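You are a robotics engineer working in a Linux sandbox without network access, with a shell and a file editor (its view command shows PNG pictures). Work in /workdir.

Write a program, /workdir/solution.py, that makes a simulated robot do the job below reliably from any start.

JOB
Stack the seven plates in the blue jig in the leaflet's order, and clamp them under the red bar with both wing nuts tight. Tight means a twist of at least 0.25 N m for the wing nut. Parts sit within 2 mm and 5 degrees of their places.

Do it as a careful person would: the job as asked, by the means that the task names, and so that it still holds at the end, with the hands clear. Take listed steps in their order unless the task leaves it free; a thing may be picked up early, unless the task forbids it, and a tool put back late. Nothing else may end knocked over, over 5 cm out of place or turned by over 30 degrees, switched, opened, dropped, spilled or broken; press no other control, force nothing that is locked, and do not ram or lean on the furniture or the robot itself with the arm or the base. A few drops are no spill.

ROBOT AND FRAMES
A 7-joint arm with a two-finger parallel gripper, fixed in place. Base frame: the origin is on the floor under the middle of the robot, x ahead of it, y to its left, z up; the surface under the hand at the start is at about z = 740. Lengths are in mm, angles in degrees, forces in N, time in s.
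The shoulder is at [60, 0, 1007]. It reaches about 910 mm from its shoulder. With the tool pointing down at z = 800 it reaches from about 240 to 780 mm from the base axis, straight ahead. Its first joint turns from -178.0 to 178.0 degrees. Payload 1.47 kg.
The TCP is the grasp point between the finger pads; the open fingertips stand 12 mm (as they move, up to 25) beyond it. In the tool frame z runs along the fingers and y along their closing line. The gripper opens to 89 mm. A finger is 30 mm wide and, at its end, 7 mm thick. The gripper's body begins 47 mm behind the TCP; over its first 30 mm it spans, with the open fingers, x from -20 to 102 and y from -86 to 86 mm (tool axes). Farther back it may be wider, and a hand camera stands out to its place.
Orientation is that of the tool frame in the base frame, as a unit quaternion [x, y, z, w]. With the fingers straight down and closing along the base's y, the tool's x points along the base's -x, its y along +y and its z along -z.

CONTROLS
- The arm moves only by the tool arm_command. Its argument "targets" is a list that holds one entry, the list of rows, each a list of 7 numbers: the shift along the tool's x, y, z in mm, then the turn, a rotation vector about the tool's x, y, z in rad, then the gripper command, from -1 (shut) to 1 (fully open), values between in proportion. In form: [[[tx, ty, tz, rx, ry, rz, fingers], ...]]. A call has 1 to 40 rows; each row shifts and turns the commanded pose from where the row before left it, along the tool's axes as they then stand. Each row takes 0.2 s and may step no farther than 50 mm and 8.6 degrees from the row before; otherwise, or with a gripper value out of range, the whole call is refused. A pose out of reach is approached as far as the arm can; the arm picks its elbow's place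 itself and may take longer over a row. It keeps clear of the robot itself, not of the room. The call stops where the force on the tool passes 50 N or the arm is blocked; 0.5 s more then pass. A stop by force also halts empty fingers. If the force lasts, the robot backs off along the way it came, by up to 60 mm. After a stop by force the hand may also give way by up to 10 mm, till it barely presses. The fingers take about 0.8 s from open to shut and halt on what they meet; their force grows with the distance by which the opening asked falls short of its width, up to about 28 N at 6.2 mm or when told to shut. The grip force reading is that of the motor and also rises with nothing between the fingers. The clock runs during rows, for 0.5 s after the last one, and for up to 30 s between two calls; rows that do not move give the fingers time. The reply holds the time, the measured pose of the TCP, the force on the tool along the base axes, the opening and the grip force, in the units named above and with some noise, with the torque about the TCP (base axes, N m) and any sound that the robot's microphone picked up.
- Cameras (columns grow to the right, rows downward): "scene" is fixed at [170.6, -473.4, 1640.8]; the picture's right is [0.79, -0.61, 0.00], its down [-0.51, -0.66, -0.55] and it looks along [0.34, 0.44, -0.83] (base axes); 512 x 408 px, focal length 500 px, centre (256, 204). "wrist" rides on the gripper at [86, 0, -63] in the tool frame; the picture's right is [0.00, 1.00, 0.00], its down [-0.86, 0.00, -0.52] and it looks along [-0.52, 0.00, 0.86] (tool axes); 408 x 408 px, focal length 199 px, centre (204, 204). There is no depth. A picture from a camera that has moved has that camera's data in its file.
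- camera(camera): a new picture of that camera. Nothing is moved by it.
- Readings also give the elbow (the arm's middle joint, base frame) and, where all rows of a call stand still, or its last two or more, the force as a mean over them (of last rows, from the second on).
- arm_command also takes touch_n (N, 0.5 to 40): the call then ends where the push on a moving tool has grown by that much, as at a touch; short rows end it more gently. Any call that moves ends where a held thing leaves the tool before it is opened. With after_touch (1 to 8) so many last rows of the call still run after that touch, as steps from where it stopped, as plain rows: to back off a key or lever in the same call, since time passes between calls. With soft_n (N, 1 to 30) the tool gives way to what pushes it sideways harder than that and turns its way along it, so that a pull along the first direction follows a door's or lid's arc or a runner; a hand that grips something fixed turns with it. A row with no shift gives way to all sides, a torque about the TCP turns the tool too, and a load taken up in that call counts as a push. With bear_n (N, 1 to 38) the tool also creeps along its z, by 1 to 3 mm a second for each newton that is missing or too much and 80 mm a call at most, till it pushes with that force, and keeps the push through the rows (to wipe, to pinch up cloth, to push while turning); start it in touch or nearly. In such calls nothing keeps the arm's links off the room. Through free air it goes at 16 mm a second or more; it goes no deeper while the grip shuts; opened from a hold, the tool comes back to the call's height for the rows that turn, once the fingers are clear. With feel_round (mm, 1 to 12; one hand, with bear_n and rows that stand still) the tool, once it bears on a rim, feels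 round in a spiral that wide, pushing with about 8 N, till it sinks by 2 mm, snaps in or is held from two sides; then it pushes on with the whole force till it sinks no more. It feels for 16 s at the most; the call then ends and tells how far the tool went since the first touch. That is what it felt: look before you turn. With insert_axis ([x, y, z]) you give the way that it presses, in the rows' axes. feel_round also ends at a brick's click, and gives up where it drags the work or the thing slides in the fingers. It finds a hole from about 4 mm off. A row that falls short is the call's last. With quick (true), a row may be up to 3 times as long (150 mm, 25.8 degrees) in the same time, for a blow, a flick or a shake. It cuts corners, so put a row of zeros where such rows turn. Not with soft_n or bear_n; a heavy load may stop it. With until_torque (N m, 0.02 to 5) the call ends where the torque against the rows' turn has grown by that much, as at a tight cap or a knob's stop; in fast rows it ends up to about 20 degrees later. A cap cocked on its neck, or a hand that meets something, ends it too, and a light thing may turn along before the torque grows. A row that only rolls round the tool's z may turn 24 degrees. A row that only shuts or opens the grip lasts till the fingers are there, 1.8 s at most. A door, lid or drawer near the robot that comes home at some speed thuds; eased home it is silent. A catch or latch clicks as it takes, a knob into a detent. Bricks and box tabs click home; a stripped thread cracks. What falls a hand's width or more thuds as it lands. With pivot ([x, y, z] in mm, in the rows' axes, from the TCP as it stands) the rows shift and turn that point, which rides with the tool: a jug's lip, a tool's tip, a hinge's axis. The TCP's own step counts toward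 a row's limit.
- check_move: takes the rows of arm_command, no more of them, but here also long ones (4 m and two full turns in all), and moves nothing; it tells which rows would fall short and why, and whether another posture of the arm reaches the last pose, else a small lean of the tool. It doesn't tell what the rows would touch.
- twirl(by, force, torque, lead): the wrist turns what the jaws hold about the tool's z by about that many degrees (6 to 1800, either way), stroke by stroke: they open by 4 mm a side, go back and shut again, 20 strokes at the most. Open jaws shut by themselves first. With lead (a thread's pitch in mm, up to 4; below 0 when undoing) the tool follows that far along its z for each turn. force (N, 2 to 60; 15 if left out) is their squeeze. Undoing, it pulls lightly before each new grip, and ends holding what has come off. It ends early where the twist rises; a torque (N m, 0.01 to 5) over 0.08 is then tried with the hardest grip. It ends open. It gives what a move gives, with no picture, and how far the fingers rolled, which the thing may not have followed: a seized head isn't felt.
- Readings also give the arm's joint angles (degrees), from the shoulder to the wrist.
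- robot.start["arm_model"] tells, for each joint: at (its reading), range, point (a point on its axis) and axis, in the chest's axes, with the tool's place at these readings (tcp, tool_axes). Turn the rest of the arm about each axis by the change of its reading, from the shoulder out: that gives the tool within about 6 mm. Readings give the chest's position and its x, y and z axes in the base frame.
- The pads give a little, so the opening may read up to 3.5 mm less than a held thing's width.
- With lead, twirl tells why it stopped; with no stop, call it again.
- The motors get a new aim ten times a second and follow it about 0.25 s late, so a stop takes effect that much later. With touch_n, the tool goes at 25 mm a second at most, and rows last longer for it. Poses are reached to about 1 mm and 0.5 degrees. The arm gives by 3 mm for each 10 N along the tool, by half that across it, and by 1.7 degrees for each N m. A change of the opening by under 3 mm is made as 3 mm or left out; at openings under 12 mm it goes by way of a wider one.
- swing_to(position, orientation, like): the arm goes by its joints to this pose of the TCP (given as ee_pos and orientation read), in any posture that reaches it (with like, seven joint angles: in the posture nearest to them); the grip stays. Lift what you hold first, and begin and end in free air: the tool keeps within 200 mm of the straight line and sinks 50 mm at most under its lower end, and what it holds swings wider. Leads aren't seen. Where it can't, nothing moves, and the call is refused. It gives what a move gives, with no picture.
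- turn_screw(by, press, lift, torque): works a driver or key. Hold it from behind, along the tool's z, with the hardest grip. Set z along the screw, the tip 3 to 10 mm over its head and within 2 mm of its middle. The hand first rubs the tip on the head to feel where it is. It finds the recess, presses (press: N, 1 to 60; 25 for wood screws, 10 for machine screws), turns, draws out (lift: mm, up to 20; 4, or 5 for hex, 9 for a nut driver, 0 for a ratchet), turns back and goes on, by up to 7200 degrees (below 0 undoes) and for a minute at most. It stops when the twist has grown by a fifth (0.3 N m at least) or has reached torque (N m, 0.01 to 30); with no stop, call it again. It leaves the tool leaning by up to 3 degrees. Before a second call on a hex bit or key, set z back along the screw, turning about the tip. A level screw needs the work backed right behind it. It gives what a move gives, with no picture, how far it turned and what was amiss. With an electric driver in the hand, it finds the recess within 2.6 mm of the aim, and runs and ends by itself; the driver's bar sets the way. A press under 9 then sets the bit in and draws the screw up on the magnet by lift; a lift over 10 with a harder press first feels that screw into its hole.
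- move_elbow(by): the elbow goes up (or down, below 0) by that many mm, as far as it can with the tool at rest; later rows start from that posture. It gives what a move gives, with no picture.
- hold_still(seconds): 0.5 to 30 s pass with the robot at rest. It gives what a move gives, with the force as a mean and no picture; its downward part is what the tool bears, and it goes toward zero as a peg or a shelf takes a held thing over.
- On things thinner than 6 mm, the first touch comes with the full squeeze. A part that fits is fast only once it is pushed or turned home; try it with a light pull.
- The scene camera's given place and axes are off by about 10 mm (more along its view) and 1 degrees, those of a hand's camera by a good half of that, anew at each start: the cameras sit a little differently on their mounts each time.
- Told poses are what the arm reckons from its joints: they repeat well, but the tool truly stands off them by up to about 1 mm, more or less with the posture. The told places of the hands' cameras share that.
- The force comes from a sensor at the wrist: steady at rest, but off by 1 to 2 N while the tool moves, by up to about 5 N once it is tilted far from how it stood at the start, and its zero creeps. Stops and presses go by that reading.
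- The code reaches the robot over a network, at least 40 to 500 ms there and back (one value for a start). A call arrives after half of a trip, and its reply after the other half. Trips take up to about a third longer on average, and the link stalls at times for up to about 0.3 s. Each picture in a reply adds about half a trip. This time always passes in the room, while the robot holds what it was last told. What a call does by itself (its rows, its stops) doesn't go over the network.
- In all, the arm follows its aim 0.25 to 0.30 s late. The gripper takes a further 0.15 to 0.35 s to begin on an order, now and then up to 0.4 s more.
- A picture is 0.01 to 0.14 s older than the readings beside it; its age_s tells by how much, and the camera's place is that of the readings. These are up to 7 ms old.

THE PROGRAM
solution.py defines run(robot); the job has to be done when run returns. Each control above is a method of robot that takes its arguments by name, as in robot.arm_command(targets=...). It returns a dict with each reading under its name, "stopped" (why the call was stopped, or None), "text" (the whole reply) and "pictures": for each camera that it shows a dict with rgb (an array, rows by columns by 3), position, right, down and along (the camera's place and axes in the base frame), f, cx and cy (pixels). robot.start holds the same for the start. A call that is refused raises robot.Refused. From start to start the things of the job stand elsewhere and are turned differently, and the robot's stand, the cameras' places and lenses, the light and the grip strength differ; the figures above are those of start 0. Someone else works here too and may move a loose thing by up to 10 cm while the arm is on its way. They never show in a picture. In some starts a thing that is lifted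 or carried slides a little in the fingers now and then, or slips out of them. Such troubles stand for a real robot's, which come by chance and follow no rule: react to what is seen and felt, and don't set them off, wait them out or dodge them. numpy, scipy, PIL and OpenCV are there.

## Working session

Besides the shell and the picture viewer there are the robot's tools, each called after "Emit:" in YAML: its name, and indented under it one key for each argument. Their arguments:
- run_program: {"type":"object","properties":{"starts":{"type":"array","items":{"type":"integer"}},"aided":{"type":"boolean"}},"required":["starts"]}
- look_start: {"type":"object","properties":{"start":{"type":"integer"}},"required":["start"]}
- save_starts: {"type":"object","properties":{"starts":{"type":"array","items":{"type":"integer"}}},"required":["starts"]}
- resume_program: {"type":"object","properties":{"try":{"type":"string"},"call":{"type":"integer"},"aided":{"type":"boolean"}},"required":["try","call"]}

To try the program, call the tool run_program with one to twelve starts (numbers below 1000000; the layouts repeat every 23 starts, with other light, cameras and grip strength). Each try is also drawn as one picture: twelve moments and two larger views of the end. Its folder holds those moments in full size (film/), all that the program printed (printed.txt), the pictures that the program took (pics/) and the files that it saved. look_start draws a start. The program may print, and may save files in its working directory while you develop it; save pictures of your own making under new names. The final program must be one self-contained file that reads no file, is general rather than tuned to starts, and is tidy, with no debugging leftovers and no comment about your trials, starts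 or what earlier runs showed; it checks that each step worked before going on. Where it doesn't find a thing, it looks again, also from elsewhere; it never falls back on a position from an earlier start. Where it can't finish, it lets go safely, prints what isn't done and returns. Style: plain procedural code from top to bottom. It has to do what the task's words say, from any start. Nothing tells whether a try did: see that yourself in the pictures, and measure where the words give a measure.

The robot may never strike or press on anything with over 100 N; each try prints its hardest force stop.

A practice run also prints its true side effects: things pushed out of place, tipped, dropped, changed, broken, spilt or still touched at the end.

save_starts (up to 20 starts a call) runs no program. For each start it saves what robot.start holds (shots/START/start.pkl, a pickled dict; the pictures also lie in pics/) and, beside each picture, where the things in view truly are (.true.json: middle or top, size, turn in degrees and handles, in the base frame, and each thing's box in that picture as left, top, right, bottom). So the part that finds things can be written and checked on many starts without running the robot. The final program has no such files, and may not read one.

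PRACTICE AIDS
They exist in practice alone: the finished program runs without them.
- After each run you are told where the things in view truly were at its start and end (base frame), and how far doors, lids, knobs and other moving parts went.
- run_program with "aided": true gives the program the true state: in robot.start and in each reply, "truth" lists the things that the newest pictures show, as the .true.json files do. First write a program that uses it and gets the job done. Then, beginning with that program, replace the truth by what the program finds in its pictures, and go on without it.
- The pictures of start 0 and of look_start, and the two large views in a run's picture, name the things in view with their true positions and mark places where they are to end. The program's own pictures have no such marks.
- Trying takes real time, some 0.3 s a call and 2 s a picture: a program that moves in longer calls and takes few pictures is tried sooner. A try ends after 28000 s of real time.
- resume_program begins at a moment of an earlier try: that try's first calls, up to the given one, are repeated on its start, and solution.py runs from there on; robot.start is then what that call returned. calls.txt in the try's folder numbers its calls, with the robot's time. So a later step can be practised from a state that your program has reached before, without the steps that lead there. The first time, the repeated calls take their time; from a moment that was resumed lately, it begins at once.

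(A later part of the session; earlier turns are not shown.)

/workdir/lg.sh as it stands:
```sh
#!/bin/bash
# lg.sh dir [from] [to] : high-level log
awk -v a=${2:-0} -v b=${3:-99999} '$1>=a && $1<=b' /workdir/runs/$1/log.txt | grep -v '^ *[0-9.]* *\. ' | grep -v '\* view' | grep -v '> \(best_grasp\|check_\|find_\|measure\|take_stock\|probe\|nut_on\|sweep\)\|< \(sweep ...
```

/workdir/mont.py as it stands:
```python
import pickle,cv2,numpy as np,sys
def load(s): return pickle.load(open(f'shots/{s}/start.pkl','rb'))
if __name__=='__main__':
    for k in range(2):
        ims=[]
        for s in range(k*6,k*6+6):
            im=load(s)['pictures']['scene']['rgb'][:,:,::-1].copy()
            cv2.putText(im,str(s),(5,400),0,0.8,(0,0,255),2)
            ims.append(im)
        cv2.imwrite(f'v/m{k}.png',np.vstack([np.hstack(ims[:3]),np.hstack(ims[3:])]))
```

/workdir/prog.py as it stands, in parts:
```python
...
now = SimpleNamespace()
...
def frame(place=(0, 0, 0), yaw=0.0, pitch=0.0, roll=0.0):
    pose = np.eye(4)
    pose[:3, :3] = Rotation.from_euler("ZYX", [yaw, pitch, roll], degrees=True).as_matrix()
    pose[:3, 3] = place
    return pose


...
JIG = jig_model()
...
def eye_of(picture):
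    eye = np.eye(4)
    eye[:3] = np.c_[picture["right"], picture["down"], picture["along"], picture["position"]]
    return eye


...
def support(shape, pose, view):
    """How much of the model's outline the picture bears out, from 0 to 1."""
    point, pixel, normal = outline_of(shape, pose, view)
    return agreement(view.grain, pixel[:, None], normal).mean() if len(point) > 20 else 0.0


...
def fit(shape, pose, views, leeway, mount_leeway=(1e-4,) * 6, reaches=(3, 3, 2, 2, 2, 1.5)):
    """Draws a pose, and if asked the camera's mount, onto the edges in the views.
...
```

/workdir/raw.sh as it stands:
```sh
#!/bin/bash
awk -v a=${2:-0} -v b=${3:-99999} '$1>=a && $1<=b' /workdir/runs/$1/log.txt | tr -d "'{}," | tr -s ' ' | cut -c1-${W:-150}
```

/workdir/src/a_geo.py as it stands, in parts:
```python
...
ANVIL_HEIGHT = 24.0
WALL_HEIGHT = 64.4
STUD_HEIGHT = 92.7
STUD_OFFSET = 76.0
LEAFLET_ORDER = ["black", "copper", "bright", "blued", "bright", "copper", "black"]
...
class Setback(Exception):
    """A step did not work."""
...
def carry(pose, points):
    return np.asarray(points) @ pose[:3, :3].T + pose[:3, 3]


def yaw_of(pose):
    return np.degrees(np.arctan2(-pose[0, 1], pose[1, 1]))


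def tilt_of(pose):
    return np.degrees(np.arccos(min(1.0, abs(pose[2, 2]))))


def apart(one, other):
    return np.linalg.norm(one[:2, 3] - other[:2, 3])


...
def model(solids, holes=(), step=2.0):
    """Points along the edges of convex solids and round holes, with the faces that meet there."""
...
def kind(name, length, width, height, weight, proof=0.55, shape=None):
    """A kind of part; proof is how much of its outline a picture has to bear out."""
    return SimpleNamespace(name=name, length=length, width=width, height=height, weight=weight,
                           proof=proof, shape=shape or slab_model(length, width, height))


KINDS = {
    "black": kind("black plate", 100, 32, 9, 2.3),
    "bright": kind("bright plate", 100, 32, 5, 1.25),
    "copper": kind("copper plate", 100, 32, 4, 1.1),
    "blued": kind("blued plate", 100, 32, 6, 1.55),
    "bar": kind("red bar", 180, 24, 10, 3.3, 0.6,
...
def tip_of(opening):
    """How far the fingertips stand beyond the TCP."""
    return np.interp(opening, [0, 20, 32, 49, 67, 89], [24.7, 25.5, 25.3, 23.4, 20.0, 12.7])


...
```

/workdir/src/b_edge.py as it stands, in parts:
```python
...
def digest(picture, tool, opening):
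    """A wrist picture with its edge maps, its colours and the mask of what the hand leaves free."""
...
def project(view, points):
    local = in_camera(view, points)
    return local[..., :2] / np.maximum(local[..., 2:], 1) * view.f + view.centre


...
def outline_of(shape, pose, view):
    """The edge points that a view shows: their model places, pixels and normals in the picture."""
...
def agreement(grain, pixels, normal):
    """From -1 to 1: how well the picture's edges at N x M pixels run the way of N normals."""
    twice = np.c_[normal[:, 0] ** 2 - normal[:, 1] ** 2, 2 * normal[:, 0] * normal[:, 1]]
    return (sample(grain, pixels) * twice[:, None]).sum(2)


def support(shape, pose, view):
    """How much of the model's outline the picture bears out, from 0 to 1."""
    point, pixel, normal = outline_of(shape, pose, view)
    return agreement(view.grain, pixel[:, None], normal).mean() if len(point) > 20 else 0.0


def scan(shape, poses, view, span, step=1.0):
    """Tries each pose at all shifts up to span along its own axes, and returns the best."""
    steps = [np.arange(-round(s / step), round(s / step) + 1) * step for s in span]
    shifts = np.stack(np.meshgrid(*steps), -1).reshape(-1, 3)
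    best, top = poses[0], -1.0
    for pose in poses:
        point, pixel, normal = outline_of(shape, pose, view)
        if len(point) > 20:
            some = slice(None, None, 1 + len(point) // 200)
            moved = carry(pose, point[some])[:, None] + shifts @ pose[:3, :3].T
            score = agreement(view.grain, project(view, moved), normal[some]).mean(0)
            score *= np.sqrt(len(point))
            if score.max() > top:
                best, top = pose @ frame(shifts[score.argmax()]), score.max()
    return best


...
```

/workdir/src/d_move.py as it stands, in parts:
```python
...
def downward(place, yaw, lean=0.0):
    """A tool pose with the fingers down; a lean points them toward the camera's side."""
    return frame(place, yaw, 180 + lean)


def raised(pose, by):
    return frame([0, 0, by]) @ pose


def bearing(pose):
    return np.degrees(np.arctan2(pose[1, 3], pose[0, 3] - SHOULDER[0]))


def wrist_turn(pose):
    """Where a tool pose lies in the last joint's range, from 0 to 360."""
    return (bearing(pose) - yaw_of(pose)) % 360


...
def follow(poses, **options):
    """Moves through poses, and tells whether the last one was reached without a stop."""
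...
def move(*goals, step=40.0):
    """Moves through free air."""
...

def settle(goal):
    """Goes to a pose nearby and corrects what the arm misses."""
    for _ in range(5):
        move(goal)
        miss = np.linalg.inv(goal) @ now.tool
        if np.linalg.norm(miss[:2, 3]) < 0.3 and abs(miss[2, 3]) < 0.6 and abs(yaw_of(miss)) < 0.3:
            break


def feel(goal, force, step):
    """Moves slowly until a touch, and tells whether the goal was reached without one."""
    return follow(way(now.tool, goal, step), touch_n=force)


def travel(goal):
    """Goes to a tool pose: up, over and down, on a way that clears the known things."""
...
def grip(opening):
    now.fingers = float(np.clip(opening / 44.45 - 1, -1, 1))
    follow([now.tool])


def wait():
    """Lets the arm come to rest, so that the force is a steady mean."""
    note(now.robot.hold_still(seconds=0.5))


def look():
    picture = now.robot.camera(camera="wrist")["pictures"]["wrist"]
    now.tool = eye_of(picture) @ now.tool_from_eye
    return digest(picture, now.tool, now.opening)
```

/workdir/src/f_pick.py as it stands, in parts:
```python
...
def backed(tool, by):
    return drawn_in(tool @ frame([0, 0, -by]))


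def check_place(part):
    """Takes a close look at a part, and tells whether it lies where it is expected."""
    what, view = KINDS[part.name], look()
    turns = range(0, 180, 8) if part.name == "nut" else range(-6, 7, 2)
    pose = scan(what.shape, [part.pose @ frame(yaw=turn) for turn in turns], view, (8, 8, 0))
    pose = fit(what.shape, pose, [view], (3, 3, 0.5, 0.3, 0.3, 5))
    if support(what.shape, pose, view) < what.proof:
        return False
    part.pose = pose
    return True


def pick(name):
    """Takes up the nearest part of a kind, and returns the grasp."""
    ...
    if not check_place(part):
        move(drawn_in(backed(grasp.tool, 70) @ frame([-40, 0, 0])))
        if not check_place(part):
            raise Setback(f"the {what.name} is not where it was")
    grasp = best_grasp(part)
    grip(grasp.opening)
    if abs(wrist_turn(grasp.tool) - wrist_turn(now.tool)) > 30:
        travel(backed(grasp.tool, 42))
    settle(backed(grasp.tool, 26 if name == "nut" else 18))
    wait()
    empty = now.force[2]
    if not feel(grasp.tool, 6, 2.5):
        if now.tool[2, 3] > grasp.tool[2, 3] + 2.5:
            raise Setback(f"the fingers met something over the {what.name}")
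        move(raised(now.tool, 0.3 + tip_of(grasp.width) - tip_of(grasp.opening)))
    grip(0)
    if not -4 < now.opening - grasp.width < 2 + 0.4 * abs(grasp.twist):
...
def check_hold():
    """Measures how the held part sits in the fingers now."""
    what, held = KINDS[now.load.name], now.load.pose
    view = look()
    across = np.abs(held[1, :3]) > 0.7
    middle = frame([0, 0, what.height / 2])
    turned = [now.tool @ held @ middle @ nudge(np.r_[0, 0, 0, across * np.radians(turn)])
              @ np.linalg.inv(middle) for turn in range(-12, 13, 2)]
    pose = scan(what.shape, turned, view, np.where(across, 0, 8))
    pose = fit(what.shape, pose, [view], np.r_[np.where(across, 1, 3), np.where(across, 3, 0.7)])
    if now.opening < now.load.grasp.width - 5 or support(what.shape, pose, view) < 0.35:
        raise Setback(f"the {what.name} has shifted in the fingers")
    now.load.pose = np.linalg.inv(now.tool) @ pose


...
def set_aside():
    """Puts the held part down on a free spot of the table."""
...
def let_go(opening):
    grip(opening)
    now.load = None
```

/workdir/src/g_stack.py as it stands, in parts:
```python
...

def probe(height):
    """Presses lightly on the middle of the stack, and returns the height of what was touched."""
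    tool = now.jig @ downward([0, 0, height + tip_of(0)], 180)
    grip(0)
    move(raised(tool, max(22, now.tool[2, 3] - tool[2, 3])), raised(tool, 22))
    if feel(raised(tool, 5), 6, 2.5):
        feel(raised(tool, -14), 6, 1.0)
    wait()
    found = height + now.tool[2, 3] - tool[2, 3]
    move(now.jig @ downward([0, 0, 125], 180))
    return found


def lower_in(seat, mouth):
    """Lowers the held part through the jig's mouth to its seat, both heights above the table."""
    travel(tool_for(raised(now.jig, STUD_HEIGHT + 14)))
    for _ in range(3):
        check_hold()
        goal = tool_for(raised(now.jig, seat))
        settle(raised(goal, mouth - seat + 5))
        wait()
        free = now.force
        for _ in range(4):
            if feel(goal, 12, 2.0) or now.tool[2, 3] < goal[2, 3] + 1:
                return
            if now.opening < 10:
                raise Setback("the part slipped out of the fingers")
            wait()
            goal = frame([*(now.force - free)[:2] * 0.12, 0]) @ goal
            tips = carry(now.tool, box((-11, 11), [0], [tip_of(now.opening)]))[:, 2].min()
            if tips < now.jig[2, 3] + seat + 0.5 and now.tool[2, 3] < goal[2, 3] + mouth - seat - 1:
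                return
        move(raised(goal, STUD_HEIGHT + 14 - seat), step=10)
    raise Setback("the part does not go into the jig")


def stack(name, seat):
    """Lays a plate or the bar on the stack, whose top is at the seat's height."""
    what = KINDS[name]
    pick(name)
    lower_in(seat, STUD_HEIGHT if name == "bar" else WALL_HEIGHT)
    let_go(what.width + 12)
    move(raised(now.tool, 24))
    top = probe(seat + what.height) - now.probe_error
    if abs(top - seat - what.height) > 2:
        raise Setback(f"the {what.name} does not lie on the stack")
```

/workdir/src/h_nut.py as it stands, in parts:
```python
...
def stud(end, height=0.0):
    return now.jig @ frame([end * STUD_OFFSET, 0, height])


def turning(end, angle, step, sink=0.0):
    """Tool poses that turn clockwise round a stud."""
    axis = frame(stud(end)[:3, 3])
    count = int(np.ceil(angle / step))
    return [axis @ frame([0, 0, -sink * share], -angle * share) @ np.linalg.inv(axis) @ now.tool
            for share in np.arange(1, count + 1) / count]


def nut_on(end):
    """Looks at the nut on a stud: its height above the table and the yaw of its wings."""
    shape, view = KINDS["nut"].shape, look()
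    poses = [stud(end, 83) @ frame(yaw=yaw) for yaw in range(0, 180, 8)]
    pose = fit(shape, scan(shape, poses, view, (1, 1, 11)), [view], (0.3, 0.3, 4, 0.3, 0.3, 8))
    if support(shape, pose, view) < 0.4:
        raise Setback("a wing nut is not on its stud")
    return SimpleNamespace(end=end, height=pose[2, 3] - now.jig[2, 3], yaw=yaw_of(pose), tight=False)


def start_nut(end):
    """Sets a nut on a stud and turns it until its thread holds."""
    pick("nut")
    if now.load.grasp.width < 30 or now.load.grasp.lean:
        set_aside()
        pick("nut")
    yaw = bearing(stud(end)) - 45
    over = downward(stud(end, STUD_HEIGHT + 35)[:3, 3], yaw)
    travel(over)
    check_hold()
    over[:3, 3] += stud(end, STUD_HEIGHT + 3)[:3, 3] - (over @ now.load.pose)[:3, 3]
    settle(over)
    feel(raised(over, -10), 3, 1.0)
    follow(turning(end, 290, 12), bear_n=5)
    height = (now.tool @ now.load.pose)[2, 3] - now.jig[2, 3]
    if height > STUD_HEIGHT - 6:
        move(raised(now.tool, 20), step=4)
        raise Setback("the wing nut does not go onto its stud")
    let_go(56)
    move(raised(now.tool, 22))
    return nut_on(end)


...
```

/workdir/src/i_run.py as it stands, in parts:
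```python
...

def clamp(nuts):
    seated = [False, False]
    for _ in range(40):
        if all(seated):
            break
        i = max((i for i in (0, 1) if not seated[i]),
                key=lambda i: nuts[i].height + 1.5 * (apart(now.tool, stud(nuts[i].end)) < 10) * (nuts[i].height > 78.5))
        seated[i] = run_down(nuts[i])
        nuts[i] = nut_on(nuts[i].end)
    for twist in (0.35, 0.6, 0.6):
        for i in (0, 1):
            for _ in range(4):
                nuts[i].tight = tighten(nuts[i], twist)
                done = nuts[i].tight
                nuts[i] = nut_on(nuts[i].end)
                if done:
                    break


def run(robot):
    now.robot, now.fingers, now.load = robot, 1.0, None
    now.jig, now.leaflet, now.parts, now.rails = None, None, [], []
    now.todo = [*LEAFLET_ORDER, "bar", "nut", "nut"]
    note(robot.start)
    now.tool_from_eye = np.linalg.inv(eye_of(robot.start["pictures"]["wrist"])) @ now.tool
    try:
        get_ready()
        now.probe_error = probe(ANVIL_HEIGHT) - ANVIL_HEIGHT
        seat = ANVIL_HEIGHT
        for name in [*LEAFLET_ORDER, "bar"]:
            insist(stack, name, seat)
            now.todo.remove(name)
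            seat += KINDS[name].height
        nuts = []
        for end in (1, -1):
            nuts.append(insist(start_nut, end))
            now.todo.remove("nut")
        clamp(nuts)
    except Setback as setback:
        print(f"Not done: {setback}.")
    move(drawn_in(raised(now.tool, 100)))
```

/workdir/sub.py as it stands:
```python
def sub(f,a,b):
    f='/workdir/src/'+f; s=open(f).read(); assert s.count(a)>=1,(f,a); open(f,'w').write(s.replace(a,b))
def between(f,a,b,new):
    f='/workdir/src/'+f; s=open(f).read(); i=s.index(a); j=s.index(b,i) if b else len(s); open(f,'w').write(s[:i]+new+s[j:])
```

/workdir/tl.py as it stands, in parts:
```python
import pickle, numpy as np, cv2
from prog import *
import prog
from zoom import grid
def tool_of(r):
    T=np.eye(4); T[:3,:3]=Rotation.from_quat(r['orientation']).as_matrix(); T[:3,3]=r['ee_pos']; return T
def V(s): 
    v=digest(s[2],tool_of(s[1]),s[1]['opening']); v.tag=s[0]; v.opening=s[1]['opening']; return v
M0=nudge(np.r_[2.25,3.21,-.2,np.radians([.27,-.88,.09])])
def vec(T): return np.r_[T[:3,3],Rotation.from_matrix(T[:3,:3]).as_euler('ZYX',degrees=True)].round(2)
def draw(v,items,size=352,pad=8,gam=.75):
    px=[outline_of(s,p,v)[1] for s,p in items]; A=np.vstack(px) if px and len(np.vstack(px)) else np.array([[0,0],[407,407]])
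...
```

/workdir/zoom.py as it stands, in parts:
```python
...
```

```bash
cd /workdir; W=150 ./lg.sh 012_start0 70 | grep -v "best_grasp\|> pick\|> lower_in\|> run_down\|< run_down\|> tighten\|< pick" | sed 's/height://; s/yaw://' | head -120; grep -B3 "passed\|50 N" runs/012_start0/log.txt | cut -c1-200
```

```text
 74.6 < probe 24.19 
 74.6 > stack black 24.0
 80.2 < check_place False [0.51]
 81.8 < check_place True [0.6]
 100.9 < check_hold None ([0.6, 0.1, -25.5, 179.8, 0.4], [0.71])
 122.9 < probe 33.09 
 122.9 > stack copper 33.0
 128.4 < check_place True [0.88]
 142.4 < check_hold None ([0.5, 0.2, -22.2, 179.7, 0.4], [0.83])
 167.4 < probe 37.09 
 167.4 > stack bright 37.0
 173.1 < check_place True [0.96]
 191.7 < check_hold None ([-0.1, 0.2, -22.0, -180.0, 11.7], [0.89])
 216.3 < probe 41.99 
 216.3 > stack blued 42.0
 221.6 < check_place True [0.85]
 240.3 < check_hold None ([0.0, 0.1, -22.4, 179.8, 0.3], [0.72])
 260.3 < probe 47.99 
 260.3 > stack bright 48.0
 265.8 < check_place True [0.87]
 284.8 < check_hold None ([-0.1, 0.1, -23.2, 179.6, 0.1], [0.86])
 307.7 < probe 52.89 
 307.7 > stack copper 53.0
 312.7 < check_place True [0.87]
 331.4 < check_hold None ([-0.4, 0.2, -23.3, 179.7, 0.1], [0.82])
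 351.3 < probe 56.99 
 351.3 > stack black 57.0
 356.4 < check_place True [0.62]
 375.1 < check_hold None ([0.2, 0.1, -27.6, 179.8, 0.3], [0.68])
 396.6 < probe 65.99 
 396.6 > stack bar 66.0
 401.9 < check_place True [0.9]
 420.2 < check_hold None ([0.1, 0.2, -28.2, 179.7, 0.4], [0.83])
 444.3 < probe 75.69 
 444.3 > start_nut 1
 448.3 < check_place True [0.66]
 467.2 < check_hold None ([-0.3, 0.3, -27.1, -90.2, 0.7], [0.66])
 480.1 < nut_on end: 1,  80.15,  122.64 [0.48]
 480.1 < start_nut end: 1,  80.15,  122.64 
 480.1 > start_nut -1
 485.1 < check_place True [0.63]
 507.4 < check_hold None ([3.9, 0.2, -28.7, -89.9, 1.5], [0.64])
 525.1 < nut_on end: -1,  80.66,  108.03 [0.57]
 525.1 < start_nut end: -1,  80.66,  108.03 
 547.1 < nut_on end: -1,  80.79,  126.28 [0.61]
 563.5 < nut_on end: -1,  79.52,  145.13 [0.65]
 584.6 < nut_on end: -1,  79.69,  164.05 [0.62]
 600.5 < nut_on end: -1,  77.86,  -152.77 [0.56]
 623.9 < nut_on end: 1,  80.7,  142.05 [0.57]
 644.3 < nut_on end: 1,  80.02,  161.74 [0.59]
 662.5 < nut_on end: 1,  78.92,  -179.01 [0.58]
 678.9 < nut_on end: 1,  79.8,  -138.3 [0.57]
 696.1 < nut_on end: 1,  77.81,  -119.41 [0.52]
 716.0 < nut_on end: -1,  79.32,  -151.34 [0.54]
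 734.8 < nut_on end: -1,  77.33,  -132.76 [0.44]
 755.8 < nut_on end: 1,  77.03,  -100.34 [0.51]
 776.5 < nut_on end: -1,  78.05,  -114.04 [0.55]
 796.5 < nut_on end: -1,  76.59,  -95.48 [0.57]
 817.5 < nut_on end: 1,  76.49,  99.16 [0.57]
 838.5 < nut_on end: -1,  75.68,  103.55 [0.56]
 855.3 < nut_on end: 1,  77.77,  118.01 [0.5]
 872.5 < nut_on end: 1,  75.54,  137.18 [0.55]
 892.7 < nut_on end: -1,  77.68,  122.27 [0.55]
 914.5 < nut_on end: -1,  76.55,  140.57 [0.48]
 935.4 < nut_on end: 1,  76.0,  156.79 [0.45]
 956.4 < nut_on end: 1,  75.48,  -112.05 [0.6]
 977.2 < tighten True 
 977.2 < nut_on end: 1,  75.46,  -157.57 [0.53]
 992.3 < tighten True 
 992.3 < nut_on end: -1,  74.62,  138.14 [0.54]
 1014.5 < tighten True 
 1014.5 < nut_on end: 1,  75.72,  -179.28 [0.49]
 1029.8 < tighten True 
 1029.8 < nut_on end: -1,  74.93,  137.98 [0.55]
 1048.5 < tighten True 
 1048.5 < nut_on end: 1,  74.5,  179.41 [0.48]
 1064.6 < tighten True 
 1064.6 < nut_on end: -1,  74.88,  137.23 [0.54]
   67.5    . 40 [604.3, 11.0, 810.7, -89.8, 0.1] F [0.0, 0.2, 0.1] T [-0.04, -0.01, -0.01] o 0.0 
   69.7    . 41 [604.4, 11.3, 793.9, -89.8, 0.2] F [-0.3, 0.1, 0.1] T [-0.01, -0.05, 0.0] o 0.0 
   72.3    . 42 [604.8, 11.0, 788.9, -89.8, 0.1] F [-0.4, 0.2, 0.8] T [-0.04, 0.0, 0.0] o 0.0 stopped in row 10: the force on the tool changed by as much as was asked; the commanded po
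   73.3    . 43 [604.9, 11.1, 788.9, -89.8, 0.1] F [-0.6, 0.2, 1.2] T [-0.03, -0.03, -0.01] o 0.0 the force on the tool passed its limit at 50 N (the readings are from after the stop); the
```

View /workdir/runs/012_start0/film.png

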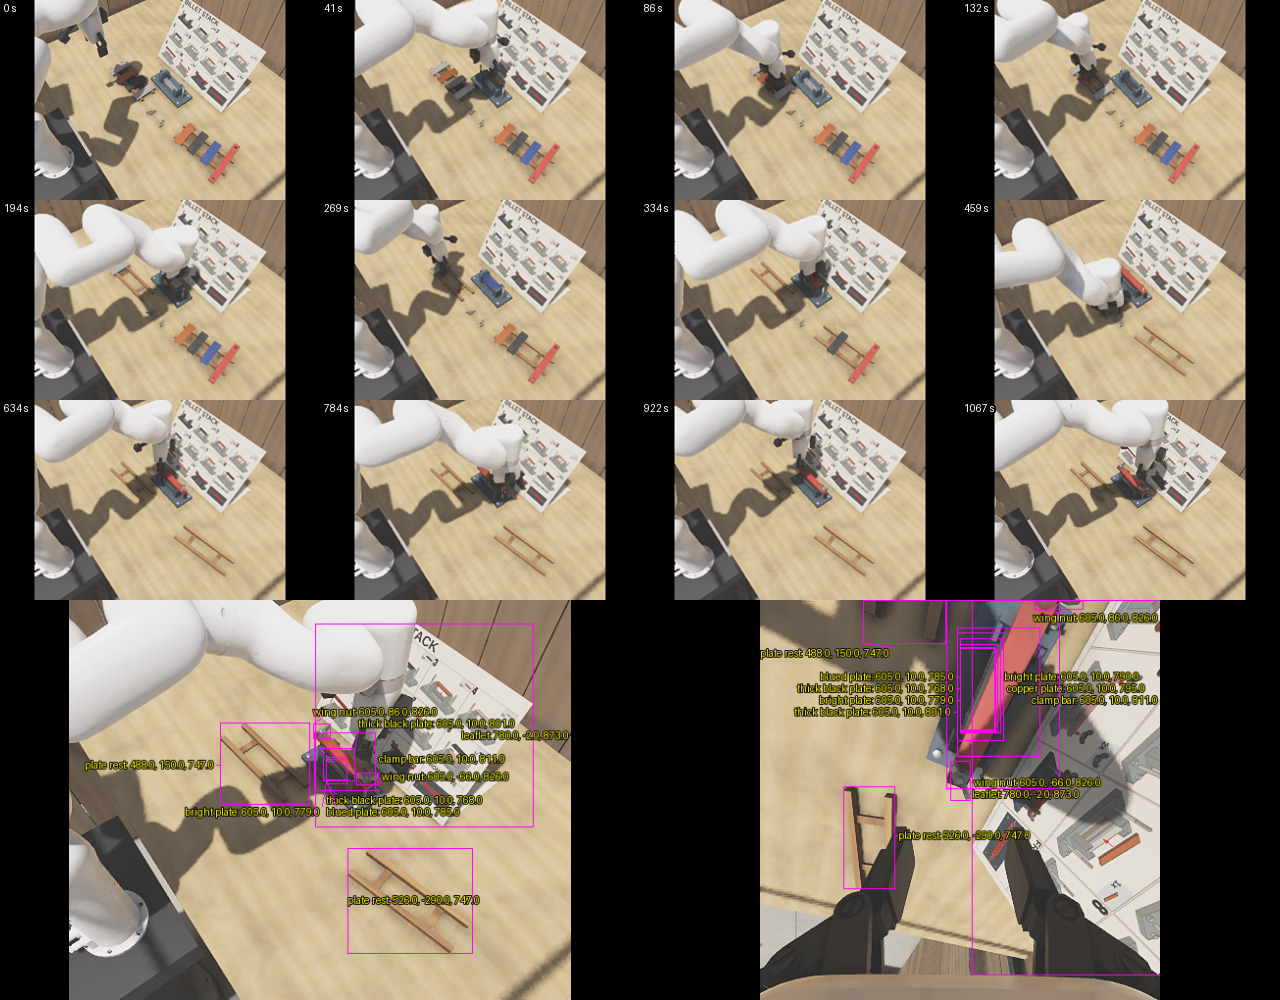

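```bash
cd /workdir && W=125 ./raw.sh 012_start0 123 168 | grep -v "best_grasp"; W=125 ./raw.sh 012_start0 467 480;  W=125 ./raw.sh 012_start0 547.2 563.5; W=125 ./raw.sh 012_start0 948 992.3 | grep -v "o 5[56]"
```

```text
 124.7 . 75 [604.6 11.5 864.6 -89.7 0.3] F [-0.1 0.0 -0.1] T [0.0 -0.02 -0.01] o 50.4 
 128.4 . 76 [484.3 179.8 816.7 -175.3 0.5] F [0.0 0.1 0.1] T [-0.01 -0.01 0.0] o 50.4 
 128.4 > check_place name: copper pose: [485.3 180.0 755.1 4.5 0.1]
 128.4 * view 21 [484.0 179.6 816.1 -175.4 0.0]
 128.4 < check_place True [0.88]
 129.6 . 78 [484.3 179.6 816.9 -175.3 0.5] F [-0.1 0.2 0.1] T [-0.03 -0.02 0.01] o 50.4 
 130.7 . 79 [484.9 179.9 792.4 -175.3 0.4] F [-0.1 0.1 0.0] T [-0.01 -0.02 0.0] o 50.4 
 131.9 . 80 [484.9 179.9 792.5 -175.3 0.4] F [-0.3 -0.1 0.1] T [0.01 -0.04 0.0] o 50.4 
 134.2 . 81 [485.5 179.8 773.7 -175.8 0.3] F [-0.3 0.2 0.2] T [-0.04 -0.05 0.0] o 50.4 
 135.8 . 82 [485.1 179.5 774.1 -175.8 0.3] F [-0.3 0.4 -0.1] T [-0.04 -0.01 -0.01] o 31.9 
 137.4 . 83 [484.9 180.4 798.7 -175.8 0.3] F [0.0 0.1 -1.3] T [-0.02 -0.01 0.0] o 31.9 
 138.6 . 84 [484.8 180.2 798.5 -175.8 0.2] F [0.0 0.0 -1.3] T [0.0 -0.02 0.0] o 31.9 
 138.6 < pick None name: copper pose: [0.0 0.0 19.4 179.8 0.4] weight: 1.4
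 138.6 > lower_in 33.0 64.4
 142.4 . 85 [605.3 10.4 866.7 -90.2 0.7] F [-0.1 0.0 -1.0] T [0.0 -0.02 0.0] o 31.9 
 142.4 > check_hold
 142.4 * view 22 [605.1 10.2 866.4 -90.3 0.6]
 142.4 < check_hold None ([0.5 0.2 -22.2 179.7 0.4] [0.83])
 143.8 . 87 [604.0 12.3 831.4 -89.2 0.4] F [-0.3 0.1 -1.1] T [-0.01 -0.05 0.0] o 31.9 
 144.9 . 88 [604.3 10.8 831.6 -89.7 0.4] F [-0.1 0.1 -1.2] T [0.0 -0.01 0.0] o 31.9 
 146.0 . 89 [604.8 11.7 832.1 -89.7 0.4] F [-0.2 0.0 -1.2] T [0.0 -0.04 0.0] o 31.9 
 147.2 . 90 [603.6 11.6 831.4 -89.2 0.7] F [0.0 0.1 -1.4] T [-0.01 0.0 0.0] o 31.9 
 148.3 . 91 [604.4 10.9 832.1 -89.7 0.8] F [-0.1 0.1 -1.4] T [-0.02 -0.02 0.0] o 31.9 
 149.4 . 92 [604.4 10.8 832.0 -89.7 0.8] F [-0.1 0.0 -1.5] T [0.0 -0.02 0.0] o 31.9 
 154.0 . 93 [604.6 12.4 797.2 -89.6 0.3] F [-1.0 -0.1 2.2] T [0.06 -0.05 0.07] o 31.9 
 154.0 < lower_in None 
 156.1 . 94 [604.6 12.5 797.2 -89.6 0.4] F [-0.2 0.1 -0.1] T [-0.02 -0.04 0.0] o 44.4 
 157.3 . 95 [604.1 13.2 819.8 -89.6 0.4] F [-0.1 0.0 -0.2] T [0.0 -0.02 0.0] o 44.4 
 157.3 > probe 37.0
 158.8 . 96 [604.2 13.2 819.7 -89.6 0.4] F [-0.2 0.2 -0.2] T [-0.02 -0.03 0.0] o 0.0 
 160.1 . 97 [605.1 10.7 823.1 -89.6 0.4] F [-0.1 0.1 -0.2] T [-0.02 -0.02 -0.01] o 0.0 
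 162.2 . 98 [603.8 10.8 807.1 -89.7 0.1] F [-0.2 0.0 -0.3] T [0.0 -0.04 0.0] o 0.0 
 164.9 . 99 [604.4 10.7 801.8 -89.7 0.1] F [-0.4 -0.1 0.7] T [-0.03 -0.03 -0.01] o 0.0 stopped in row 10: the force on the to
 166.1 . 100 [604.6 10.8 801.8 -89.7 0.1] F [-0.2 -0.1 0.4] T [-0.01 -0.02 0.0] o 0.0 
 167.4 . 101 [604.0 11.1 864.9 -90.1 0.3] F [-0.3 0.1 -0.1] T [-0.03 -0.05 0.0] o 0.0 
 167.4 < probe 37.09 
 167.4 < stack None 
 167.4 > stack bright 37.0
 167.4 > pick bright
 467.2 . 297 [604.2 87.3 867.8 -36.0 0.2] F [-0.2 0.2 -0.6] T [-0.04 -0.04 0.0] o 41.6 
 467.2 > check_hold
 467.2 * view 36 [604.5 87.2 867.7 -36.1 0.0]
 467.2 < check_hold None ([-0.3 0.3 -27.1 -90.2 0.7] [0.66])
 468.6 . 299 [604.3 86.7 862.4 -36.0 0.4] F [-0.4 0.2 -0.7] T [-0.03 -0.07 0.0] o 41.6 
 471.4 . 300 [604.7 86.5 852.2 -35.5 0.5] F [-0.2 0.1 -0.4] T [-0.02 -0.04 0.0] o 41.6 
 477.1 . 301 [604.8 87.7 848.1 34.0 0.5] F [-1.2 0.3 4.3] T [0.02 -0.04 0.04] o 41.6 
 479.0 . 302 [604.8 87.7 848.1 33.8 0.4] F [-0.3 0.0 -0.3] T [-0.01 -0.04 0.0] o 56.3 
 548.3 . 342 [604.5 -65.8 849.1 108.1 0.4] F [-0.2 0.2 -0.4] T [-0.04 -0.04 0.0] o 55.2 
 554.3 . 343 [604.4 -65.6 848.9 -53.5 0.1] F [-0.2 0.1 -0.5] T [-0.02 -0.02 0.0] o 55.2 
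 555.4 . 344 [604.8 -65.2 849.2 -53.5 0.1] F [-0.1 0.2 -0.4] T [-0.03 -0.03 0.0] o 55.2 
 557.3 . 345 [604.9 -65.1 849.1 -53.5 0.1] F [0.5 0.5 -0.3] T [-0.03 -0.05 0.0] o 18.5 
 561.6 . 346 [604.1 -64.4 851.0 126.1 0.5] F [-3.9 2.8 3.8] T [-0.08 -0.01 0.04] o 16.5 
 563.5 . 347 [604.1 -64.5 851.1 125.9 0.5] F [-0.2 0.3 -0.5] T [-0.05 -0.04 0.0] o 56.1 
 563.5 < run_down False 
 563.5 > nut_on -1
 563.5 * view 42 [604.3 -64.5 850.9 125.8 0.5]
 563.5 < nut_on end: -1 height: 79.52 yaw: 145.13 [0.65]
 563.5 > run_down end: -1 height: 79.52 yaw: 145.13
 949.9 . 553 [604.0 87.3 844.4 -23.1 0.3] F [-3.1 0.7 0.4] T [-0.01 -0.04 -0.02] o 18.5 
 954.2 . 554 [604.0 86.7 846.8 -131.1 0.2] F [-0.8 0.7 0.0] T [-0.05 0.0 -0.11] o 16.1 stopped in row 10: the torque grew by 
 956.4 < run_down True 
 956.4 > nut_on 1
 956.4 * view 62 [603.8 86.5 846.3 -131.0 0.0]
 956.4 < nut_on end: 1 height: 75.48 yaw: -112.05 [0.6]
 956.4 > tighten end: 1 height: 75.48 yaw: -112.05 0.35
 963.1 . 561 [604.3 87.1 843.0 -111.9 0.0] F [-0.6 0.2 0.0] T [-0.07 -0.06 -0.01] o 18.7 
 964.3 . 562 [604.3 87.1 843.1 -111.9 0.0] F [-0.5 0.1 -0.2] T [-0.07 -0.04 -0.01] o 18.7 
 965.6 . 563 [604.2 87.1 845.1 -123.9 0.1] F [-2.1 0.2 3.0] T [-0.03 -0.03 -0.04] o 17.2 
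 966.9 . 564 [604.5 87.3 845.7 -135.7 0.2] F [-3.9 -0.1 5.7] T [-0.12 -0.06 0.12] o 16.5 
 968.0 . 565 [604.5 87.3 845.6 -143.4 0.2] F [-2.5 -0.1 3.6] T [-0.09 -0.11 0.14] o 16.5 
 969.1 . 566 [604.5 87.2 845.6 -150.2 0.2] F [-2.4 -0.3 3.9] T [-0.1 -0.1 0.16] o 16.5 
 970.3 . 567 [604.5 87.2 845.6 -156.6 0.2] F [-1.2 0.2 3.2] T [-0.11 -0.06 0.21] o 16.5 
 971.4 . 568 [604.5 87.2 845.6 -161.1 0.3] F [-2.2 -0.5 4.2] T [-0.03 0.08 0.19] o 16.5 
 972.5 . 569 [604.5 87.2 845.6 -166.4 0.3] F [-1.2 -0.3 3.3] T [-0.12 0.03 0.26] o 16.5 
 973.5 . 570 [604.5 87.2 845.6 -170.0 0.3] F [-1.8 -0.1 2.9] T [-0.04 -0.13 0.29] o 16.5 
 974.4 . 571 [604.5 87.2 845.6 -174.2 0.4] F [-1.2 -0.3 3.1] T [-0.11 0.09 0.32] o 16.5 
 975.3 . 572 [604.5 87.1 845.6 -177.9 0.4] F [-2.3 -0.8 3.5] T [-0.04 -0.17 0.37] o 16.5 
 977.2 < tighten True 
 977.2 > nut_on 1
 977.2 * view 63 [604.4 87.1 845.4 -177.9 0.0]
 977.2 < nut_on end: 1 height: 75.46 yaw: -157.57 [0.53]
 977.2 > tighten end: -1 height: 76.55 yaw: 140.57 0.35
 986.6 . 578 [604.7 -64.6 844.6 -39.2 0.1] F [0.1 0.8 -0.2] T [-0.05 -0.07 -0.01] o 18.0 
 987.8 . 579 [604.7 -64.6 844.6 -39.2 0.1] F [0.3 0.9 -0.2] T [-0.03 -0.06 0.0] o 18.0 
 989.2 . 580 [604.9 -65.0 846.5 -51.4 0.0] F [-1.1 0.9 2.6] T [-0.04 -0.06 -0.04] o 16.7 
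 990.5 . 581 [605.1 -65.0 847.0 -62.3 0.3] F [-2.8 -1.0 2.4] T [-0.24 -0.19 0.64] o 16.5 
 992.3 < tighten True 
 992.3 > nut_on -1
 992.3 * view 64 [604.9 -65.2 844.6 -63.4 0.3]
 992.3 < nut_on end: -1 height: 74.62 yaw: 138.14 [0.54]
 992.3 > tighten end: 1 height: 75.46 yaw: -157.57 0.6
```

```bash
cd /workdir && python - <<'E'
from tl import *
now.mount=np.eye(4)
S=pickle.load(open('runs/006_start0/shots.pkl','rb'))
print(S[0][2]['position'],S[0][2]['right'],S[0][2]['along'])
for s in S[:15]: print(s[0],vec(np.linalg.inv(tool_of(s[1]))@eye_of(s[2])),s[1]['ee_pos'],s[1]['contact_force'])
from mont import load
A=np.array([vec(np.linalg.inv(tool_of(load(s)))@eye_of(load(s)['pictures']['wrist'])) for s in range(23)]); print(A.mean(0),A.std(0))
E
```

```text
[575.5 125.8 894.2] [ 0.08 -1.   -0.  ] [-0.51 -0.04 -0.86]
look [ 85.91   0.34 -63.09  89.97  -0.13 -31.15] [490.2, 119.5, 830.6] [0.1, 0.2, -0.3]
held [ 86.47   0.08 -63.17  89.99  -0.05 -31.18] [489.5, 119.8, 803.8] [0.1, 0.1, -2.3]
over [ 85.31   0.28 -62.52  90.2    0.04 -31.1 ] [605.3, 12.5, 900.7] [0.1, -0.1, -2.1]
mouth [ 85.7    0.18 -63.1   90.05   0.02 -31.08] [604.6, 11.0, 837.1] [0.1, -0.1, -2.1]
placed [ 86.4   -0.08 -62.6   89.98  -0.02 -31.07] [604.8, 10.7, 900.7] [-0.1, 0.2, 0.1]
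look [ 85.55   0.09 -62.53  90.    -0.02 -31.14] [486.5, 179.9, 830.2] [0.4, 0.0, 0.4]
held [ 86.14   0.25 -63.36  90.    -0.06 -31.15] [485.4, 179.3, 801.8] [0.2, 0.0, -1.1]
over [ 86.09   0.15 -62.88  90.11  -0.1  -31.12] [606.7, 10.8, 900.7] [-0.1, 0.0, -1.0]
mouth [ 85.99   0.03 -63.68  89.94  -0.02 -31.11] [604.1, 10.2, 834.0] [0.1, 0.1, -1.3]
placed [ 86.01   0.31 -63.22  89.95  -0.03 -31.16] [604.6, 11.2, 900.3] [0.2, 0.1, 0.0]
look [ 86.02   0.14 -63.05  89.92  -0.05 -31.2 ] [494.4, 60.3, 830.5] [0.3, 0.0, 0.1]
held [ 86.2    0.08 -63.37  89.95  -0.07 -31.17] [494.0, 59.4, 801.8] [-0.1, 0.2, -1.4]
over [ 85.99  -0.2  -62.88  89.95  -0.04 -31.19] [603.9, 10.7, 899.4] [-0.3, 0.3, -1.3]
mouth [ 85.9    0.06 -63.1   89.95   0.06 -31.09] [604.3, 10.6, 835.1] [-0.2, 0.0, -1.1]
placed [ 86.07   0.09 -63.14  90.04  -0.1  -31.14] [604.0, 10.6, 899.8] [-0.3, 0.1, 0.0]
[ 86.19   0.08 -63.15  90.01  -0.02 -31.14] [0.25 0.27 0.34 0.06 0.06 0.05]
```

```bash
cd /workdir && python - <<'E'
from tl import *
now.mount=np.eye(4)
S=pickle.load(open('runs/005_start0/shots.pkl','rb'))[1:14]
off=np.linalg.inv(tool_of(S[0][1]))@eye_of(S[0][2])
for mode in (0,1,2):
    vs=[V(s) for s in S]
    for v in vs:
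        if mode==1: v.eye=v.tool@off
        if mode==2: v.eye[:3,3]=(v.tool@off)[:3,3]
    now.mount=np.eye(4)
    J=fit(JIG,frame([604,11,740],90),vs,[10,10,.1,.1,.1,5],[5,5,5,1,1,1],(8,8,6,6,4,4,3,2,2,2,1.5,1.5))
    D=np.array([vec(np.linalg.inv(J)@fit(JIG,J,[v],[3,3,3,.01,.01,3],reaches=(2,2,1.5))) for v in vs])
    print(mode,vec(J),vec(now.mount),D.std(0),np.mean([support(JIG,J,v) for v in vs]).round(3))
S=pickle.load(open('runs/005_start0/shots.pkl','rb'))[22:]
for s in S: print(s[1]['ee_pos'],s[2]['position'],s[1]['orientation'],np.array(s[2]['along'])*100)
E
```

```text
0 [604.45  10.84 740.    89.86   0.06   0.01] [ 2.3   3.29 -0.23  0.21 -0.91  0.31] [0.15 0.18 0.22 0.04 0.   0.  ] 0.62
1 [604.5   10.84 740.19  90.14   0.08   0.01] [ 1.5   3.71 -0.04 -0.   -0.66  0.41] [0.24 0.24 0.26 0.08 0.   0.  ] 0.616
2 [604.45  10.93 740.16  90.03   0.1    0.01] [ 1.54  3.45  0.06  0.1  -0.74  0.39] [0.22 0.23 0.27 0.04 0.   0.  ] 0.617
[399.8, -249.6, 828.7] [ 486.1 -250.5  892.8] [1.0, -0.001, 0.003, 0.0] [-51.45   0.42 -85.75]
[400.3, -250.1, 828.8] [ 486.3 -250.6  892.7] [1.0, -0.001, 0.002, -0.001] [-51.49   0.36 -85.72]
[400.0, -249.9, 829.9] [ 486.3 -249.8  893. ] [1.0, 0.003, -0.002, -0.001] [-51.94  -0.03 -85.45]
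[399.6, -250.3, 829.3] [ 485.7 -250.2  892.3] [1.0, 0.003, -0.001, -0.001] [-51.85  -0.11 -85.51]
[399.7, -250.6, 829.9] [ 485.9 -250.9  893.2] [1.0, -0.002, 0.0, 0.0] [-51.77   0.29 -85.55]
[399.9, -249.4, 829.9] [ 485.9 -249.5  893. ] [1.0, 0.002, 0.0, 0.0] [-51.76  -0.06 -85.56]
[399.9, -249.4, 830.3] [ 485.9 -249.5  893.6] [1.0, 0.002, 0.002, 0.001] [-51.35  -0.19 -85.82]
```

```bash
cd /workdir && python - <<'E'
from sub import *
between('d_move.py','def look():',None,'''def look():
    """Takes a wrist picture; the camera's place also gives a steadier pose of the tool."""
    picture = now.robot.camera(camera="wrist")["pictures"]["wrist"]
    now.offsets.append(np.linalg.inv(eye_of(picture)) @ now.tool)
    now.tool = eye_of(picture) @ np.mean(now.offsets, 0)
    return digest(picture, now.tool, now.opening)

''')
between('d_move.py','def settle(','def feel(','''def settle(goal):
    """Comes down onto a pose in steps, each of which corrects what the arm missed before."""
    for above in (7, 2, 1, 0.5, 0, 0):
        move(raised(goal, above))
        miss = np.linalg.inv(goal) @ now.tool
        if above < 7 and apart(goal, now.tool) < 0.5 and abs(yaw_of(miss)) < 0.4:
            break


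''')
sub('d_move.py','''    now.fingers = float(np.clip(opening / 44.45 - 1, -1, 1))
    follow([now.tool])''','''    fingers = float(np.clip(opening / 44.45 - 1, -1, 1))
    if fingers != now.fingers:
        now.fingers = fingers
        follow([now.tool])''')
sub('i_run.py','''    now.tool_from_eye = np.linalg.inv(eye_of(robot.start["pictures"]["wrist"])) @ now.tool
''','')
sub('i_run.py',"now.jig, now.leaflet, now.parts, now.rails = None, None, [], []","now.jig, now.leaflet, now.parts, now.rails, now.offsets = None, None, [], [], []")
sub('i_run.py',"        now.probe_error = probe(ANVIL_HEIGHT) - ANVIL_HEIGHT\n","")
between('b_edge.py','def support(','def scan(','''def support(shape, pose, view):
    """From 0 to 1: how well the picture bears out the outline, both along and across a model."""
    point, pixel, normal = outline_of(shape, pose, view)
    if len(point) <= 20:
        return 0.0
    score = agreement(view.grain, pixel[:, None], normal)[:, 0]
    length = np.diff(project(view, carry(pose, [[0, 0, 0], [1, 0, 0]])), axis=0)[0]
    sides = np.abs(normal @ length) < 0.7 * np.linalg.norm(length)
    return np.sqrt(np.prod([max(0, score[part].sum()) / (part.sum() + 1) for part in (sides, ~sides)]))


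''')
sub('f_pick.py','''for turn in range(-12, 13, 2)]
    pose = scan(what.shape, turned, view, np.where(across, 0, 8))''','''for turn in range(-26, 27, 2)]
    pose = scan(what.shape, turned, view, np.where(across, 0, 12))''')
sub('f_pick.py','''view, (8, 8, 0))''','''view,
                (what.length / 5, 8, 0))''')
sub('f_pick.py','settle(backed(grasp.tool, 26 if name == "nut" else 18))','settle(backed(grasp.tool, 22 if name == "nut" else 14))')
sub('a_geo.py','kind("black plate", 100, 32, 9, 2.3)','kind("black plate", 100, 32, 9, 2.3, 0.42)')
between('g_stack.py','def probe(','def lower_in','''def probe(height):
    """Presses lightly on the middle of the stack, and returns the height of what was touched."""
    tool = now.jig @ downward([0, 0, height + tip_of(0)], 180)
    move(raised(tool, max(12, now.tool[2, 3] + 18 - tool[2, 3])))
    grip(0)
    if feel(raised(tool, 4), 5, 2.0):
        feel(raised(tool, -12), 5, 1.0)
    found = height + now.tool[2, 3] - tool[2, 3]
    move(raised(now.tool, 50))
    return found


''')
sub('g_stack.py','''    move(raised(now.tool, 24))
    top = probe(seat + what.height) - now.probe_error
    if abs(top - seat - what.height) > 2:''','''    if abs(probe(seat + what.height) - seat - what.height) > 2.2:''')
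sub('g_stack.py',"mouth - seat + 5))","mouth - seat + 3))")
between('h_nut.py','def turning(',None,'''def turning(end, angle, step, sink=0.0):
    """Tool poses that turn clockwise round a stud."""
    axis = frame(stud(end)[:3, 3])
    count = 1 + int(abs(angle) / step)
    return [axis @ frame([0, 0, -sink * share], -angle * share) @ np.linalg.inv(axis) @ now.tool
            for share in np.arange(1, count + 1) / count]


def nut_on(end):
    """Looks at the nut on a stud: its height above the table and the yaw of its wings."""
    shape, view = KINDS["nut"].shape, look()
    poses = [stud(end, 83) @ frame(yaw=yaw) for yaw in range(0, 180, 8)]
    pose = fit(shape, scan(shape, poses, view, (1, 1, 11)), [view], (0.3, 0.3, 4, 0.3, 0.3, 8))
    if support(shape, pose, view) < 0.35:
        raise Setback("a wing nut is not on its stud")
    return SimpleNamespace(end=end, height=pose[2, 3] - now.jig[2, 3], yaw=yaw_of(pose))


def start_nut(end):
    """Sets a nut on a stud and turns it until its thread holds."""
    pick("nut")
    if now.load.grasp.width < 30 or now.load.grasp.lean:
        set_aside()
        pick("nut")
    over = downward(stud(end, STUD_HEIGHT + 40)[:3, 3], bearing(stud(end)) - 45)
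    travel(over)
    check_hold()
    if tilt_of(now.load.pose) > 6:
        raise Setback("the wing nut has tipped in the fingers")
    over[:3, 3] += stud(end, STUD_HEIGHT + 2)[:3, 3] - (over @ now.load.pose)[:3, 3]
    settle(over)
    feel(raised(over, -10), 3, 1.0)
    follow(turning(end, 290, 12), bear_n=5)
    height = (now.tool @ now.load.pose)[2, 3] - now.jig[2, 3]
    if height > STUD_HEIGHT - 6:
        move(raised(now.tool, 20), step=4)
        raise Setback("the wing nut does not go onto its stud")
    let_go(54)
    return nut_on(end)


def take_on_stud(nut, across):
    """Grips a nut on its stud across its "wings" or its "hub", with the wrist wound back."""
    width, yaw = (42, nut.yaw + 90) if across == "wings" else (18, nut.yaw)
    place = stud(nut.end, nut.height + 2.5 + tip_of(width))
    tool = downward(place[:3, 3], bearing(place) - 15 - (bearing(place) - 15 - yaw) % 180)
    grip(54)
    if apart(now.tool, tool) > 10:
        move(raised(now.tool, 26), raised(place @ np.linalg.inv(frame(place[:3, 3], yaw_of(place)))
                                          @ frame(place[:3, 3] - now.tool[:3, 3]) @ now.tool, 26))
    if not follow(turning(nut.end, wrist_turn(tool) - wrist_turn(now.tool), 22)):
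        raise Setback("the fingers met a wing nut")
    for _ in range(3):
        move(tool)
        if apart(now.tool, tool) < 0.7:
            break
    grip(0)
    if abs(now.opening - width) > 4:
        raise Setback("the fingers missed the wing nut")


def run_down(nut):
    """Gives a nut up to half a turn, and tells whether it has met the bar."""
    take_on_stud(nut, "wings")
    angle = min(180, 345 - wrist_turn(now.tool))
    seated = not follow(turning(nut.end, angle, 16, angle / 360 * 1.25), until_torque=0.13)
    grip(54)
    return seated


def tighten(nut, twist):
    """Turns a seated nut in small steps until it resists with a twist, and tells whether it did."""
    take_on_stud(nut, "hub")
    wait()
    zero, reached = now.torque[2], 0.0
    while reached < twist and wrist_turn(now.tool) < 335:
        follow(turning(nut.end, np.clip((twist - reached) * 30, 5, 10), 5))
        reached = now.torque[2] - zero
    grip(54)
    return reached >= twist

''')
sub('h_nut.py','''raised(place @ np.linalg.inv(frame(place[:3, 3], yaw_of(place)))
                                          @ frame(place[:3, 3] - now.tool[:3, 3]) @ now.tool, 26))''','''raised(downward(place[:3, 3], yaw_of(now.tool)), 26))''')
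between('i_run.py','def clamp(','def run(','''def clamp(nuts):
    """Runs both nuts down evenly, so that the bar stays level, and tightens them in turn."""
    loose, i = [0, 1], 1
    for _ in range(50):
        if i not in loose or nuts[i].height < CLAMP_HEIGHT + 1.2:
            i = max(loose, key=lambda k: nuts[k].height)
        if run_down(nuts[i]):
            loose.remove(i)
        nuts[i] = nut_on(nuts[i].end)
        if not loose:
            break
    for twist in (0.35, 0.6):
        for i in (i, 1 - i):
            for _ in range(4):
                tight = tighten(nuts[i], twist)
                nuts[i] = nut_on(nuts[i].end)
                if tight:
                    break


''')
sub('a_geo.py',"STUD_HEIGHT = 92.7\n","CLAMP_HEIGHT = 76.0\nSTUD_HEIGHT = 92.7\n")
E
./mk.sh dev
```

```text
(no output)
```

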